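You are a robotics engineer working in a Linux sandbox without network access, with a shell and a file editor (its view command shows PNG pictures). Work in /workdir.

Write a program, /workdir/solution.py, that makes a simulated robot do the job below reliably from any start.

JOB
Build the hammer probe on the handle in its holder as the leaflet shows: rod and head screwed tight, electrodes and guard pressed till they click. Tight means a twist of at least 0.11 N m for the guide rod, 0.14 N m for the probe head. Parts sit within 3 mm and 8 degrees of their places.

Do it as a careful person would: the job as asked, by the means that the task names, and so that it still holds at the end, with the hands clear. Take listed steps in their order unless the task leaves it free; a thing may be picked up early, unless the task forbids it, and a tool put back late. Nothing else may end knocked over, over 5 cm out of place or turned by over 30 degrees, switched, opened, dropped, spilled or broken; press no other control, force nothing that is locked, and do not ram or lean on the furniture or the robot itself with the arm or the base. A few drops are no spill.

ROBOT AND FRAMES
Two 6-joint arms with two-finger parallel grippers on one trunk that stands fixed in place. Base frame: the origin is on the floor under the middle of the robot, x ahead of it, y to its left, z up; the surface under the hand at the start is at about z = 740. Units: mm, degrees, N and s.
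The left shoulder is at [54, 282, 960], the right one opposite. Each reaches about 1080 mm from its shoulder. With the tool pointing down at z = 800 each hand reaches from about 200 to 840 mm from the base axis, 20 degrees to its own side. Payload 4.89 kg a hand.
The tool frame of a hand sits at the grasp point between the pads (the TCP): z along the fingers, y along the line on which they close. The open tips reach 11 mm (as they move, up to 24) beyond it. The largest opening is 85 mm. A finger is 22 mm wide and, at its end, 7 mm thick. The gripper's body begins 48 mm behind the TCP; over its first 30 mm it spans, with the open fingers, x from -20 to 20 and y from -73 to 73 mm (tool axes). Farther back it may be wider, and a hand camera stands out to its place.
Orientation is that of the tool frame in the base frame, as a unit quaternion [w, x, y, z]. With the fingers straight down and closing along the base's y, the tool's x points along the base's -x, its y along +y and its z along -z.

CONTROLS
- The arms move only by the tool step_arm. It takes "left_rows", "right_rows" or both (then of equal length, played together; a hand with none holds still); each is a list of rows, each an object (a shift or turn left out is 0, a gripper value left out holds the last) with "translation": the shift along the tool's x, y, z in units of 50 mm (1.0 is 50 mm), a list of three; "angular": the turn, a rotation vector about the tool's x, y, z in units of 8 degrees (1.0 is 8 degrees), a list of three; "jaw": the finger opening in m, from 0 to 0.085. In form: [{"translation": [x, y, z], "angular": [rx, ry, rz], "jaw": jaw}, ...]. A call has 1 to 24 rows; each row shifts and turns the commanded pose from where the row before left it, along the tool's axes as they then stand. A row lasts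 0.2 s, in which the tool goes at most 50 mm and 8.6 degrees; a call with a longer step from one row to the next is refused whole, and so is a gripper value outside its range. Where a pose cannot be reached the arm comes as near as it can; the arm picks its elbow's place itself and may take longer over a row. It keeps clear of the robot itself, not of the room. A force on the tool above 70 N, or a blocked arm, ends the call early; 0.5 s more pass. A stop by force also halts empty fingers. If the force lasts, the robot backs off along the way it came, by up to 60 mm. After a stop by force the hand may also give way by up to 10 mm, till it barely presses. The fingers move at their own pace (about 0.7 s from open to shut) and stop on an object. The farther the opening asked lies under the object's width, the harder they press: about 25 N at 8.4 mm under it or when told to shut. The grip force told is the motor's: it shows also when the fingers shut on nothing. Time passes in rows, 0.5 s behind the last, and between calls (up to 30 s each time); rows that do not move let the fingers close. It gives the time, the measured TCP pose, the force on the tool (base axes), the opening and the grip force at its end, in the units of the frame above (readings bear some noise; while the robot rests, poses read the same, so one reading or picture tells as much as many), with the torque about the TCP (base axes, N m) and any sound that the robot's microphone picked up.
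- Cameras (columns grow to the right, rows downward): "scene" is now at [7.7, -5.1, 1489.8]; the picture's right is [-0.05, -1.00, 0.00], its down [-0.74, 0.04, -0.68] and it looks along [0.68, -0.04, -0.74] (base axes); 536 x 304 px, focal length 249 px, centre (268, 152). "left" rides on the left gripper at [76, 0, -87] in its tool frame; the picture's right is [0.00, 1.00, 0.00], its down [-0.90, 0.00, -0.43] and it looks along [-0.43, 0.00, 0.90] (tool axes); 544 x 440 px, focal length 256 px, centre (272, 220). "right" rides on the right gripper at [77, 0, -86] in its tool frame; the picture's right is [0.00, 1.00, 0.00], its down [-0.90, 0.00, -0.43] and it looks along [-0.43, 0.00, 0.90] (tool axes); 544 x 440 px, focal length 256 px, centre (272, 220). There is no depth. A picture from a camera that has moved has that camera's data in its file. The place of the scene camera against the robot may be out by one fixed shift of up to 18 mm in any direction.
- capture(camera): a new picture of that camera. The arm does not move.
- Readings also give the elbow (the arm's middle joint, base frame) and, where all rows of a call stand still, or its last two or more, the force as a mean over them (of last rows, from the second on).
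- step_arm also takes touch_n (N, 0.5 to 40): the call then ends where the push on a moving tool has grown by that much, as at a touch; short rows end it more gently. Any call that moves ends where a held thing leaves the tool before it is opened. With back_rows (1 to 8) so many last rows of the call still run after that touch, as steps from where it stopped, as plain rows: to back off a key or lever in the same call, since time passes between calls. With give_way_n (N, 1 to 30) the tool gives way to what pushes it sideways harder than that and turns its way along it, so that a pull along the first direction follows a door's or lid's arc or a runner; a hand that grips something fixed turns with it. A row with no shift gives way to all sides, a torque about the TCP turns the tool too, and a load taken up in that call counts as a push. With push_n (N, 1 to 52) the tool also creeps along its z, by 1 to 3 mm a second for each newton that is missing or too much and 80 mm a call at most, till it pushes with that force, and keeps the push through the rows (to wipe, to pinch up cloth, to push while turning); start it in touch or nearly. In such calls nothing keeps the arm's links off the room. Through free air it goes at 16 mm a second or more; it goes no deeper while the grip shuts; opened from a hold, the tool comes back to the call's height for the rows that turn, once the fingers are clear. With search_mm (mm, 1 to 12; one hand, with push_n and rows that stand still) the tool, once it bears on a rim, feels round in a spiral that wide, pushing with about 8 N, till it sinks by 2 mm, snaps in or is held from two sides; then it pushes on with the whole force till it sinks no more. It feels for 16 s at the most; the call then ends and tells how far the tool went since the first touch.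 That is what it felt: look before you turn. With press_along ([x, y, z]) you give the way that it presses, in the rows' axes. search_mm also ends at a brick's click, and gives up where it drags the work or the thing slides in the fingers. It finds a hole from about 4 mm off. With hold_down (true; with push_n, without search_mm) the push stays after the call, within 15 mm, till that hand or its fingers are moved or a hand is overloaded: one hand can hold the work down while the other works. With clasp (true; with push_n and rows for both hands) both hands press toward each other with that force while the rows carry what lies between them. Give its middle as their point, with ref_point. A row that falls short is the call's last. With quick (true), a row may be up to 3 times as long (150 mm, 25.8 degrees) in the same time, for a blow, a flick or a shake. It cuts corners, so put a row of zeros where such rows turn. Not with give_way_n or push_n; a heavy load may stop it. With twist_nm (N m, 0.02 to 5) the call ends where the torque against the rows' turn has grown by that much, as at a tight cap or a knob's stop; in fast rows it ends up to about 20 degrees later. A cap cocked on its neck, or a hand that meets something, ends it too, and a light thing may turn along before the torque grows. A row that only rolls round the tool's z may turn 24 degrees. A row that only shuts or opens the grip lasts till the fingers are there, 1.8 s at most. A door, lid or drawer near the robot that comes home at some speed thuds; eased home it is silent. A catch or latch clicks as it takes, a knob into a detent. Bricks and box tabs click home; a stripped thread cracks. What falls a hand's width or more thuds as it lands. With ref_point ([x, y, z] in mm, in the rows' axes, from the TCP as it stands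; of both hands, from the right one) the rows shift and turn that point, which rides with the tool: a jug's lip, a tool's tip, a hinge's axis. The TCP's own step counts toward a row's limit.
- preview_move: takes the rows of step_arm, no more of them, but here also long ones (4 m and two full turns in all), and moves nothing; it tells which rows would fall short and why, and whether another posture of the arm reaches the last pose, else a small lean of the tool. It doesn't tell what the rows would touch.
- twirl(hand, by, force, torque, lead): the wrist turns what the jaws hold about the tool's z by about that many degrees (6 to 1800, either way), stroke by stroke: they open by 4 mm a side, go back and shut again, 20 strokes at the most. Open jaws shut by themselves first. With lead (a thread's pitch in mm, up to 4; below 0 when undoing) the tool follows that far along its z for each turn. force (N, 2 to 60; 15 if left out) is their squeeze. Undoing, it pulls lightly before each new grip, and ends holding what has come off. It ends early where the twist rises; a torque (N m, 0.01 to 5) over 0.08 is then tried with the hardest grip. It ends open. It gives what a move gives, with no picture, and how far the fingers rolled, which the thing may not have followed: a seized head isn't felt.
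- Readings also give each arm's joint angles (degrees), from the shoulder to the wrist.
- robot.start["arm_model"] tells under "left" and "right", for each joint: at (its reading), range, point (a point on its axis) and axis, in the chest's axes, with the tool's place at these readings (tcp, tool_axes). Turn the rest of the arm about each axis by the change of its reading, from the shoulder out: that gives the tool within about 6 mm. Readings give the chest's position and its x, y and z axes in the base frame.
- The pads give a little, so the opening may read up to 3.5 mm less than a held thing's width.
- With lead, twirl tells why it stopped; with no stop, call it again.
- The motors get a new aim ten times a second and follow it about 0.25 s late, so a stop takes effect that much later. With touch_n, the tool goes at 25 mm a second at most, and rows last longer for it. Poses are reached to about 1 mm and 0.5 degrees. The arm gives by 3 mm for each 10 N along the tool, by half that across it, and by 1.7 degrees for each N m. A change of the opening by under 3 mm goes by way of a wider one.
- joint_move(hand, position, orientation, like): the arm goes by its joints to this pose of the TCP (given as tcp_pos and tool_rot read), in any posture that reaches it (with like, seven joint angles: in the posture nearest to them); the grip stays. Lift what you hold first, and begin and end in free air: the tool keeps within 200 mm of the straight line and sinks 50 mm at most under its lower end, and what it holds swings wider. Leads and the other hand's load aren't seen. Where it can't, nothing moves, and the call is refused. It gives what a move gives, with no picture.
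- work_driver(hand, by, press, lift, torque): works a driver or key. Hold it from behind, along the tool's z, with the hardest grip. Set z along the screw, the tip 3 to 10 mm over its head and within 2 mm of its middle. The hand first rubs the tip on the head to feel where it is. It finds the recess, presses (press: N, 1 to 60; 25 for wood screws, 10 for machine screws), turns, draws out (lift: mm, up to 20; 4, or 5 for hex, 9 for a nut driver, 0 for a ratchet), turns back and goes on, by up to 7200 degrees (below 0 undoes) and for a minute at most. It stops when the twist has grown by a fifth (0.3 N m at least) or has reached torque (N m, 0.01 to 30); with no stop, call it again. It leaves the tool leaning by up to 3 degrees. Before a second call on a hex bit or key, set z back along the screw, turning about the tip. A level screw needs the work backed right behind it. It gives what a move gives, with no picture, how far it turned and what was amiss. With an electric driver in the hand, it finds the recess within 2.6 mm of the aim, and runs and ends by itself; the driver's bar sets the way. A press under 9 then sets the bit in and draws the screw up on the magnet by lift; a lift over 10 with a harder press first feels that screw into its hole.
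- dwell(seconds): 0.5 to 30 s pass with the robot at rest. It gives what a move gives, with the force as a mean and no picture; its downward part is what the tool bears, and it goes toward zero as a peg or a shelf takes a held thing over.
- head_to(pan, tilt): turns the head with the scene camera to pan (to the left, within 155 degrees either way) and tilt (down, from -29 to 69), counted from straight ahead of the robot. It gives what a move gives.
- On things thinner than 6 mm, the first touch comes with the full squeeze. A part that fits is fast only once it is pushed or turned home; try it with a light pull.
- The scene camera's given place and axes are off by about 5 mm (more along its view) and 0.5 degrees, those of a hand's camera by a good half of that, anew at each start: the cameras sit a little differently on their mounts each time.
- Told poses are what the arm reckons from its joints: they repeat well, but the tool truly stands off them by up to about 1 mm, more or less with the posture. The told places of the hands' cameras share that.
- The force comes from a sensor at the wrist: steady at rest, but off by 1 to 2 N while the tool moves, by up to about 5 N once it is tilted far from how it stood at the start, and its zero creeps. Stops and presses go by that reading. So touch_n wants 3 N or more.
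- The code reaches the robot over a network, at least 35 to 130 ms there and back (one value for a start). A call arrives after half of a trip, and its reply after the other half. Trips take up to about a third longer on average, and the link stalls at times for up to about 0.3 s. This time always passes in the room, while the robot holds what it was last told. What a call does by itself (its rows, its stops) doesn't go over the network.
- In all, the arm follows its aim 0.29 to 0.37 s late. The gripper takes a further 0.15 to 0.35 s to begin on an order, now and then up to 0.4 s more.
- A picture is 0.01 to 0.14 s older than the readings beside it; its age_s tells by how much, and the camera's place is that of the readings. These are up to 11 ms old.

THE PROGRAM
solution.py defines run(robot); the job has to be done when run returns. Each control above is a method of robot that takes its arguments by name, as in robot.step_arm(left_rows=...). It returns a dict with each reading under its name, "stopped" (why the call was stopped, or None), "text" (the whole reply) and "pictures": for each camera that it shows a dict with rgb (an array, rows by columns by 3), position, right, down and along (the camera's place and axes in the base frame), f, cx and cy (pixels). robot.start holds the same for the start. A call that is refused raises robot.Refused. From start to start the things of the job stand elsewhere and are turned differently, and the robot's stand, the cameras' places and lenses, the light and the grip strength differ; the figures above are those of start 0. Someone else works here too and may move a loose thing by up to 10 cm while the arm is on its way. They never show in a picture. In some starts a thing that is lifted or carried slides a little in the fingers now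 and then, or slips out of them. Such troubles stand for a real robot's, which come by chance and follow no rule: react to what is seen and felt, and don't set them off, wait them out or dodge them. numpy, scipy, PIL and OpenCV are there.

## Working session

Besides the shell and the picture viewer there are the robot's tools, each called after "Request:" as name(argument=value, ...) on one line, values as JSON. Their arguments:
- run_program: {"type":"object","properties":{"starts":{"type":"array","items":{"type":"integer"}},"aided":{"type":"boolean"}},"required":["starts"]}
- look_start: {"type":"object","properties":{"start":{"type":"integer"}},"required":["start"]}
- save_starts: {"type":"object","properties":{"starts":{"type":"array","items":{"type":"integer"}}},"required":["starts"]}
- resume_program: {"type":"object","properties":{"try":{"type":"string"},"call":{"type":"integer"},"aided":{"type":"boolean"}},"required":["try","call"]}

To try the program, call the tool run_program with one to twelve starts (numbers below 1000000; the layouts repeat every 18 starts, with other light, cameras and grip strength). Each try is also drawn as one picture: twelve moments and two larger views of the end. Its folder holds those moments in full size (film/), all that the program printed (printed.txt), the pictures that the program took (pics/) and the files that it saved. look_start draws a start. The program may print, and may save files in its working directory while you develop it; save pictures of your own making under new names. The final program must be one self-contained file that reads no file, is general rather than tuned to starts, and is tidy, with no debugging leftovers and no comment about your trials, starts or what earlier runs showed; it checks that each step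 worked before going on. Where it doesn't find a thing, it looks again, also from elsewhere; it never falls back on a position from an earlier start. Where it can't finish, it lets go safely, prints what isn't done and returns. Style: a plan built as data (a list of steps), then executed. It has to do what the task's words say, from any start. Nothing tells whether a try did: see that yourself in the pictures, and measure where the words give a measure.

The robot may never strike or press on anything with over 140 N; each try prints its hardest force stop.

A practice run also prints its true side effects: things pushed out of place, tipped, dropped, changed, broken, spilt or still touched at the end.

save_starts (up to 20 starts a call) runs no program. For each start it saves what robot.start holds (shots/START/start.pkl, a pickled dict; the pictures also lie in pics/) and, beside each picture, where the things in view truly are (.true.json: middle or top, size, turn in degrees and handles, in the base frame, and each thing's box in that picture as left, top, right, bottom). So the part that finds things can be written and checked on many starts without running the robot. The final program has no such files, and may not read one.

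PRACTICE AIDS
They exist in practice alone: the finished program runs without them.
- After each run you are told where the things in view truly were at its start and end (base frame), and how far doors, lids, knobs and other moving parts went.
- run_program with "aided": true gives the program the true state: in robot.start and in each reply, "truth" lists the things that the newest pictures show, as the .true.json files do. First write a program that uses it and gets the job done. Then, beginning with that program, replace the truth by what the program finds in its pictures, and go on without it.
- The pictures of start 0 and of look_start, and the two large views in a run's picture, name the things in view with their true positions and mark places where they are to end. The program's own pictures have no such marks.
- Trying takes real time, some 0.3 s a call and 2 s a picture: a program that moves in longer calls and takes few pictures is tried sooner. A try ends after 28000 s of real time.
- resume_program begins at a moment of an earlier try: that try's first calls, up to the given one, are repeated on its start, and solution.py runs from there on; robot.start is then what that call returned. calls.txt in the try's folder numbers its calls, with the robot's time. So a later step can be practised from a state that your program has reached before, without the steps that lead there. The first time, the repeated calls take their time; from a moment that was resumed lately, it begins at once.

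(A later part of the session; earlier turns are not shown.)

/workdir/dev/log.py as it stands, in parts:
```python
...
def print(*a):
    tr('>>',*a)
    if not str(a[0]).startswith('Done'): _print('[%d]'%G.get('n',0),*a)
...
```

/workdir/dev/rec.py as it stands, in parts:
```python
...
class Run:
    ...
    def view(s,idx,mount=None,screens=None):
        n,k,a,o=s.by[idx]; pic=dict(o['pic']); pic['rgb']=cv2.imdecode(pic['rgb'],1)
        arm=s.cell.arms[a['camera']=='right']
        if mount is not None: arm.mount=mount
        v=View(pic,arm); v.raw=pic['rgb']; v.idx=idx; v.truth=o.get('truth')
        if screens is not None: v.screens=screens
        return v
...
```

View /tmp/m.png

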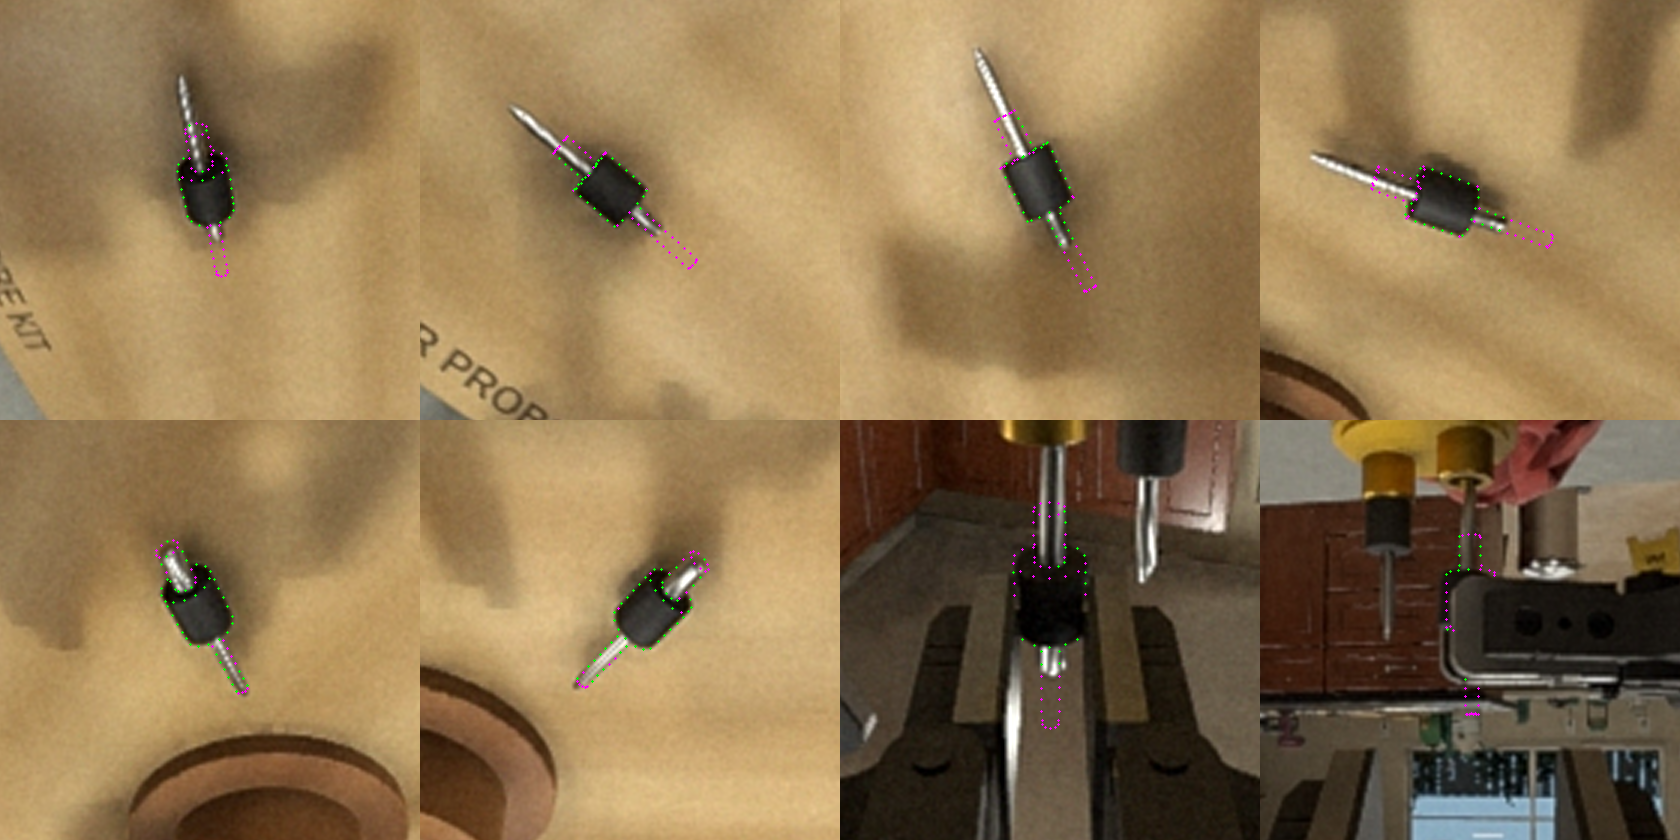

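```bash
cd /workdir; cat > dev/t_w.py <<'E'
from rec import *
R=Run('027',77)
caps=[n for n,k,a,o in R.rec if k=='capture' and 735<n<775]
print(caps)
ims=[cv2.cvtColor(R.view(n).raw,cv2.COLOR_RGB2BGR)[::-1,::-1] for n in (caps[-3],caps[-2],caps[-1])]
cv2.imwrite('/tmp/m.png',np.hstack(ims))
E
dev/py dev/t_w.py; awk '$1>=130 && $1<=264' runs/027_start77/trace.txt | awk '/ tighten/{f=1} f&&/twists ->/{gsub(/[\[\]]/," "); printf "%d/%d ", 100*$5,100*$6} f&&/jaw/{printf "| "}' | cut -c1-1500
```

```text
[736, 737, 739, 740, 747, 749, 751, 753, 756, 758, 761, 763, 766, 768, 770, 772]
```

View /tmp/m.png

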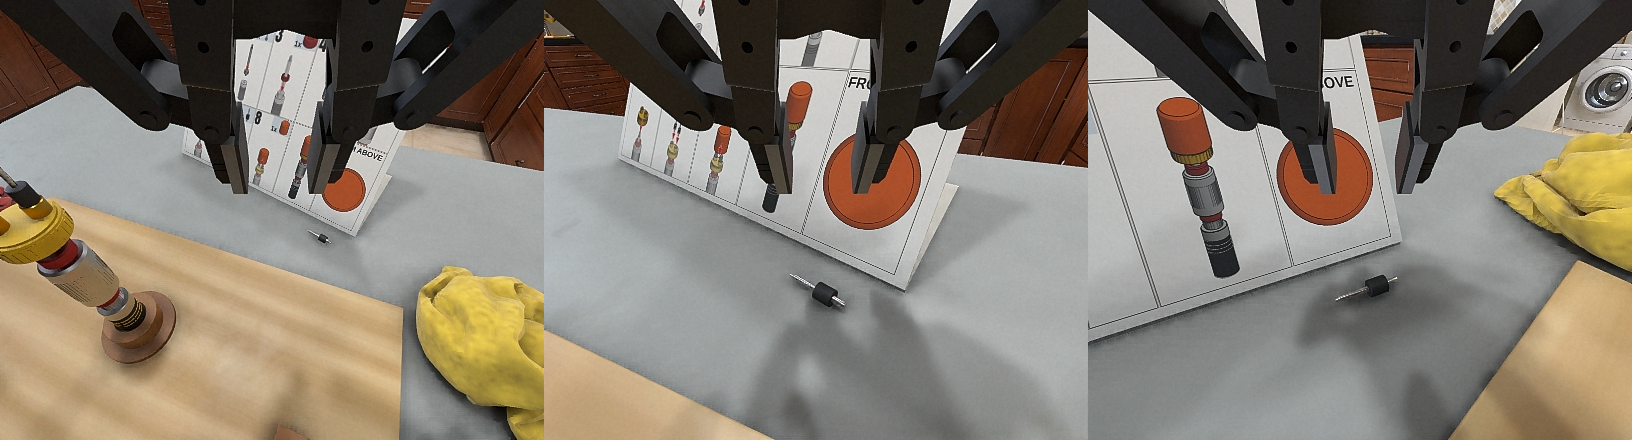

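```bash
cd /workdir; awk '$1<=264' runs/027_start77/trace.txt | awk '/ tighten/{f=1} f&&/twists ->/{gsub(/[\[\]]/," "); printf "%d/%d ", 100*$5,100*$6} f&&/jaw/{printf "\n(%s gap %s) ",$1, $(NF-1) " " $NF}' | cut -c1-400; echo; awk '$1>=78 && $1<=104' runs/027_start77/trace.txt | grep -v refine | cut -c1-190
```

```text
(110 gap 28.1 0.0) 
(112 gap 40.0 0.0) 13/-22 13/-23 10/-22 
(122 gap 21.6 24.4) 13/-12 19/-5 21/-4 13/-8 32/-6 22/-3 28/1 12/-5 
(139 gap 40.0 0.0) 15/-28 12/-28 10/-28 
(144 gap 22.0 23.7) 22/-11 21/-11 25/-14 13/-23 8/-23 12/-13 23/-10 28/-3 20/-4 18/-6 1/-7 
(167 gap 40.0 0.0) 11/-28 14/-26 17/-26 
(172 gap 22.0 23.7) 26/-13 27/-14 27/-17 18/-24 20/-19 14/-13 23/-2 26/3 18/-11 8/-14 
(193 gap 40.0 0.1) 12/-25 19/-28 16/-30 
(198 gap 22.0 24.6) 30/-6 30/-13 26/-19 5/-24 14/-23 17/-14 19/-15 18/-20 21/-17 
(217 gap 40.0 0.1) 10/-27 11/-30 13/-28 
(222 gap 22.0 24.6) 33/-10 16/-17 11/-16 3/-24 17/-24 20/-6 23/-5 15/-11 
(239 gap 40.0 0.0) 10/-25 8/-27 12/-28 
(244 gap 22.0 24.4) 33/-8 22/-8 21/-14 5/-32 7/-24 17/-16 23/-12 28/-8 22/-12 24/-11 

78 127    r 17 {'push_n': 4, 'twist_nm': 0.12}  p [762.6, -19.5, 933.5] F [-2.3, 1.7, 3.1] Tz 0.02 oF [-0.3, -1.3, -1.4] 0.24 gap 9.7 27.0 
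78 127 holds 
79 128    r 6   p [762.9, -19.8, 933.5] F [-2.3, 1.8, -2.6] Tz -0.01 oF [-0.9, -1.6, -0.9] 0.29 gap 9.7 27.1 
80 130    r 6   p [762.7, -19.6, 933.8] F [-2.0, 1.1, -4.9] Tz -0.01 oF [-1.0, -0.9, 0.2] 0.27 gap 9.7 27.0 
80 130 holds -> 1.0
81 132    r 1  jaw 28.0 p [762.8, -19.5, 933.9] F [-0.8, 0.1, 0.4] Tz 0.0 oF [-2.0, -0.1, -1.7] 0.24 gap 28.1 0.0 
82 133    r 1   p [762.4, -19.7, 934.0] F [0.1, 0.1, 0.0] Tz -0.01 oF [-1.9, -0.4, -2.3] 0.24 gap 28.1 0.0 
83 137    r 14   p [762.5, -19.7, 934.3] F [0.0, -0.1, -0.4] Tz 0.0 oF [-2.6, 0.4, -1.5] 0.26 gap 28.1 0.1 
84 138    r 1  jaw 0.0 p [762.6, -19.7, 934.0] F [0.3, 0.2, 0.0] Tz -0.01 oF [-2.3, -0.2, -1.9] 0.26 gap 10.1 26.8 
85 144    r 24 {'twist_nm': 0.1}  p [762.2, -19.6, 932.6] F [-0.5, 1.4, 2.7] Tz 0.02 oF [-2.0, -0.6, -1.7] 0.24 gap 10.1 26.8 
86 145    r 1  jaw 28.0 p [762.3, -19.8, 931.6] F [-0.5, 0.7, -0.1] Tz 0.02 oF [-2.7, -0.1, -2.0] 0.28 gap 28.1 0.1 
87 148    r 14   p [763.0, -19.7, 931.8] F [-0.7, 1.1, -1.3] Tz 0.01 oF [-2.6, -0.3, -2.2] 0.27 gap 28.1 0.1 
88 150    r 1  jaw 0.0 p [763.0, -19.7, 931.8] F [-1.0, 0.6, -0.9] Tz -0.01 oF [-2.3, -0.7, -2.4] 0.26 gap 10.1 27.2 
89 156    r 24 {'twist_nm': 0.1}  p [762.4, -19.4, 930.8] F [-0.1, 1.2, 2.1] Tz 0.02 oF [-2.7, -1.2, -1.7] 0.24 gap 10.1 27.0 
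90 157    r 1  jaw 28.0 p [762.4, -19.6, 928.8] F [-0.4, -0.1, -0.2] Tz 0.0 oF [-2.0, -0.6, -2.2] 0.18 gap 28.1 0.1 
91 161    r 14   p [762.7, -20.0, 929.2] F [0.1, 0.1, 0.1] Tz 0.0 oF [-1.9, -0.6, -2.6] 0.2 gap 28.1 0.1 
92 162    r 1  jaw 0.0 p [762.3, -19.8, 929.0] F [-0.8, 0.6, 0.5] Tz 0.01 oF [-2.1, -0.3, -2.7] 0.23 gap 10.1 26.7 
93 168    r 24 {'twist_nm': 0.1}  p [762.3, -20.0, 927.8] F [-1.2, -0.3, 2.2] Tz 0.02 oF [-1.1, -0.5, -2.6] 0.24 gap 10.1 26.8 
94 169    r 1  jaw 28.0 p [762.2, -19.8, 926.7] F [-0.3, 0.0, 0.2] Tz -0.02 oF [-2.3, -0.5, -2.2] 0.23 gap 28.1 0.1 
95 172    r 14   p [762.6, -19.9, 926.8] F [-0.5, 0.5, 0.1] Tz 0.0 oF [-2.3, -0.7, -2.7] 0.26 gap 28.1 0.0 
96 174    r 1  jaw 0.0 p [762.6, -19.9, 926.9] F [-0.5, 1.0, 0.5] Tz 0.0 oF [-2.4, -0.4, -2.4] 0.24 gap 10.1 26.6 
97 180    r 24 {'twist_nm': 0.1}  p [762.6, -20.0, 925.6] F [-1.8, 1.7, 2.7] Tz 0.02 oF [-1.8, -1.4, -1.3] 0.27 gap 10.1 26.5 
98 181    r 1  jaw 28.0 p [762.6, -19.7, 924.4] F [-0.5, 0.0, 0.1] Tz 0.0 oF [-2.4, -0.6, -2.1] 0.24 gap 28.1 0.1 
99 184    r 14   p [763.0, -19.7, 924.7] F [-0.7, 0.4, 0.3] Tz -0.01 oF [-2.6, -0.8, -2.4] 0.28 gap 28.1 0.0 
100 186    r 1  jaw 0.0 p [763.0, -19.7, 924.7] F [-0.8, -0.1, -0.1] Tz 0.0 oF [-2.1, -0.6, -2.5] 0.25 gap 10.1 26.8 
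101 191    r 24 {'twist_nm': 0.1}  p [762.2, -19.2, 923.4] F [-0.8, 2.2, 3.6] Tz 0.01 oF [-2.3, -0.7, -1.9] 0.21 gap 10.1 26.8 
102 193    r 1  jaw 28.0 p [762.1, -19.2, 923.4] F [0.0, 0.8, -0.5] Tz -0.01 oF [-2.4, -0.6, -2.6] 0.23 gap 28.1 0.0 
103 197    r 14   p [762.3, -20.0, 921.4] F [-0.7, 0.6, 0.3] Tz 0.0 oF [-2.3, -0.6, -2.7] 0.23 gap 28.1 0.0 
104 198    r 1  jaw 0.0 p [762.4, -19.7, 921.8] F [-1.0, 1.2, -0.5] Tz 0.01 oF [-2.0, -0.5, -2.6] 0.21 gap 10.1 26.7 
```

```bash
cd /workdir; cat > /tmp/st.py <<'E'
import glob,re,numpy as np
for f in sorted(glob.glob('runs/027_start*/trace.txt')):
    strokes=[];cur=None;step=''
    for l in open(f):
        if '=====' in l: step=l.split('===== ')[1].split()[3][:3]
        if 'jaw' in l:
            if cur is not None and len(cur[1])==3 and not cur[2]: cur[2]=True; continue
            cur=[step,[],False]; strokes.append(cur)
        if 'twists ->' in l: cur[1].append([float(x) for x in re.findall(r'-?\d+\.\d*',l.split('->')[1])])
    for s,v,_ in strokes:
        if len(v)>3 and s=='rod':
            v=np.array(v); d=(v[3:]-v[:3].mean(0))[:,int(s=='rod')]; print(f[14:16],s,' '.join('%d'%round(100*x) for x in d),' top3 %.2f'%np.sort(d)[-3:].mean())
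E
python /tmp/st.py
```

```text
70 rod 13 13 14 12 12 17 23 25 18 26 26 25  top3 0.26
70 rod 35 23 25  top3 0.27
71 rod 7 16 20 17 23 21 24 24 24 27 31  top3 0.28
72 rod 13 10 9 9 13 14 15 15 34 31 18 25 12 13 18 31  top3 0.32
73 rod 22 17 18 24 13 19 22 20 19 17 26 18  top3 0.24
73 rod 13 14 14 13 11 15 15 16 17 11 19 7  top3 0.17
73 rod 12 5 -8 0 2 7  top3 0.08
73 rod 15 13 16 2 2 6 12 -1 11 14 15  top3 0.16
73 rod 17 10 10 4 -1 6 16 11 14 17 12  top3 0.16
73 rod 16 13 16 4 6 14 10 14 17 31 27 24  top3 0.27
74 rod 2 7 5 6 10 9 21 6 11 2 -8 -13 6 16 9 10 2  top3 0.16
74 rod 19 14 14 20 17 5 6 10 18 5 16 27 18 20 18 5 4 10 17 19 20 25 27 20 16  top3 0.27
75 rod 17 18 23 26 26 15 42 27 22 3 19 24 34 35  top3 0.37
76 rod 17 15 19 18 18 23 16 33 41  top3 0.33
77 rod 10 17 18 14 16 19 23 17  top3 0.20
77 rod 18 18 15 6 6 16 19 26 25 23 22  top3 0.24
77 rod 14 13 10 3 8 14 25 30 16 13  top3 0.23
77 rod 22 15 9 4 5 14 13 8 11  top3 0.17
77 rod 18 11 12 4 4 22 23 17  top3 0.21
77 rod 19 19 13 -5 3 11 15 19 15 16  top3 0.19
77 rod 15 12 9 17 18 17 17  top3 0.17
77 rod 15 13 7 14 15 12  top3 0.15
77 rod 16 8 13 21 21 24 26 22 20  top3 0.24
77 rod 18 17 6 4 12 16 22 24 24 23 13  top3 0.24
77 rod 16 13 11 11 12 16 15 26 27 32  top3 0.28
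78 rod -4 1 12 13 18 22  top3 0.17
78 rod 22 15 15 15 24 25 32 39 13 -4  top3 0.32
79 rod 13 15 16 16 18 21 19 22 29 33 34  top3 0.32
80 rod 11 7 9 5 14 16 18 16 12 15 21 20  top3 0.20
81 rod 19 15 19 17 21 25 26 15 24 29 9 10 16 20 23 29 30 36  top3 0.32
```

```bash
cd /workdir; awk '$1>=160 && $1<=205' runs/027_start71/trace.txt | grep -E "found buf|missing|best_fit|>>|take|confirm|touch_n" | sed 's/Tz.*gap/gap/' | cut -c1-170; echo;  awk '$1>=169 && $1<=222' runs/027_start80/trace.txt | grep -E "found buf|missing|best_fit|>>|take|set_down|sight_load|jaw" | awk '!/sight_load/ || (c++%5==0)' | sed 's/Tz.*gap/gap/' | cut -c1-170; dev/py dev/rec.py 027/71:182:confirm:3:70 027/71:178:inspect:3:70 027/71:179:inspect:3:70 027/71:180:inspect:3:70
```

```text
160 294 refine confirm buffer [160] score 0.02 moved [0.1, -0.5, 0.3] 0.1 err[-27.3, 56.9, -0.3] tilt 1/0 yaw 0/-120.0
160 294 >> Setback (slide the first buffer onto the rod): the buffer has moved
175 318 found buffer [631.2, -39.1, 754.4] err[0.2, -1.1, -0.6] tilt 1/0 yaw 0/-120.0
175 318 found buffer [502.9, -33.8, 750.2] err[-0.1, 0.2, -1.8] tilt 11/31 yaw -0/-95.0
175 318 missing []
179 325 best_fit buffer [177, 179] merit 0.51 err[0.7, -1.1, -1.2] tilt 0/0 yaw 0/-120.0
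179 325 take ('right', 'buffer', 6, 0, np.int64(0), 9)
182 329 refine confirm buffer [182] score 0.52 moved [0.2, 0.2, -0.6] 0.9 err[1.0, -0.9, -1.8] tilt 1/0 yaw 0/-120.0
182 329 refine confirm buffer [177, 179, 182] score 0.55 moved [-0.0, 0.1, 0.0] 0.3 err[0.7, -1.1, -1.2] tilt 0/0 yaw 0/-120.0
184 333    r 9 {'touch_n': 7}  p [632.4, -39.3, 778.3] F [-0.5, -0.2, 0.8] gap 43.9 0.3 stopped in row 9 (right hand): the force on the tool changed
184 333 >> Setback (slide the first buffer onto the rod): the right hand met something on its way to the buffer
199 358 found buffer [631.1, -38.7, 754.9] err[0.1, -0.7, -0.1] tilt 3/0 yaw 0/-120.0
199 358 found buffer [502.6, -33.9, 750.0] err[-0.4, 0.1, -2.0] tilt 16/31 yaw 1/-95.0
199 358 missing []
203 366 best_fit buffer [201, 203] merit 0.43 err[0.2, -0.3, -0.8] tilt 32/31 yaw -180/-95.0
203 366 take ('right', 'buffer', 6, 0, np.int64(0), 9)
205 369 refine confirm buffer [205] score 0.53 moved [0.7, 0.1, -0.5] 0.6 err[1.0, -0.2, -1.2] tilt 32/31 yaw 180/-95.0
205 369 refine confirm buffer [201, 203, 205] score 0.51 moved [0.0, 0.0, 0.1] 0.3 err[0.2, -0.3, -0.7] tilt 32/31 yaw -180/-95.0

169 319 >> Setback (slide the first buffer onto the rod): the buffer slipped out of the left hand
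170 320    l 1  jaw 44.0 p [763.0, 0.3, 973.3] F [0.4, 0.3, -0.3] gap 43.9 0.2 
187 351 found buffer [674.3, -351.8, 754.0] err[-0.7, 0.2, -1.0] tilt 2/0 yaw 0/-41.0
187 351 found buffer [759.0, 48.6, 756.8] err[-0.0, -0.4, 1.8] tilt 1/0 yaw 0/69.0
187 351 missing []
192 365 best_fit buffer [190, 192] merit 0.62 err[0.4, -0.7, 0.2] tilt 1/0 yaw 0/69.0
192 365 take ('left', 'buffer', 6, 0, np.int64(0), 9)
198 374    l 1  jaw 22.0 p [759.0, 48.0, 774.5] F [-0.2, -0.6, 0.4] gap 25.5 13.8 
206 387 refine sight_load buffer [205, 206] score 0.41 moved [1.2, -0.5, -1.3] 1.5 err[1.6, -0.7, -1.8] tilt 1/0 yaw -0/61.0
206 387 >> Setback (slide the first buffer onto the rod): the buffer has shifted in the hand
214 401 refine sight_load buffer [213, 214] score 0.40 moved [-0.6, -0.1, 0.7] 0.3 err[0.9, 0.1, -1.2] tilt 1/1 yaw 30/91.0
217 403 refine sight_load buffer [216, 217] score 0.39 moved [-0.1, -0.2, 0.2] 0.3 err[1.3, -0.2, -1.3] tilt 1/1 yaw 30/91.0
222 418    l 1  jaw 44.0 p [758.3, -71.0, 907.7] F [-0.7, -0.9, 0.1] gap 43.7 0.0 
```

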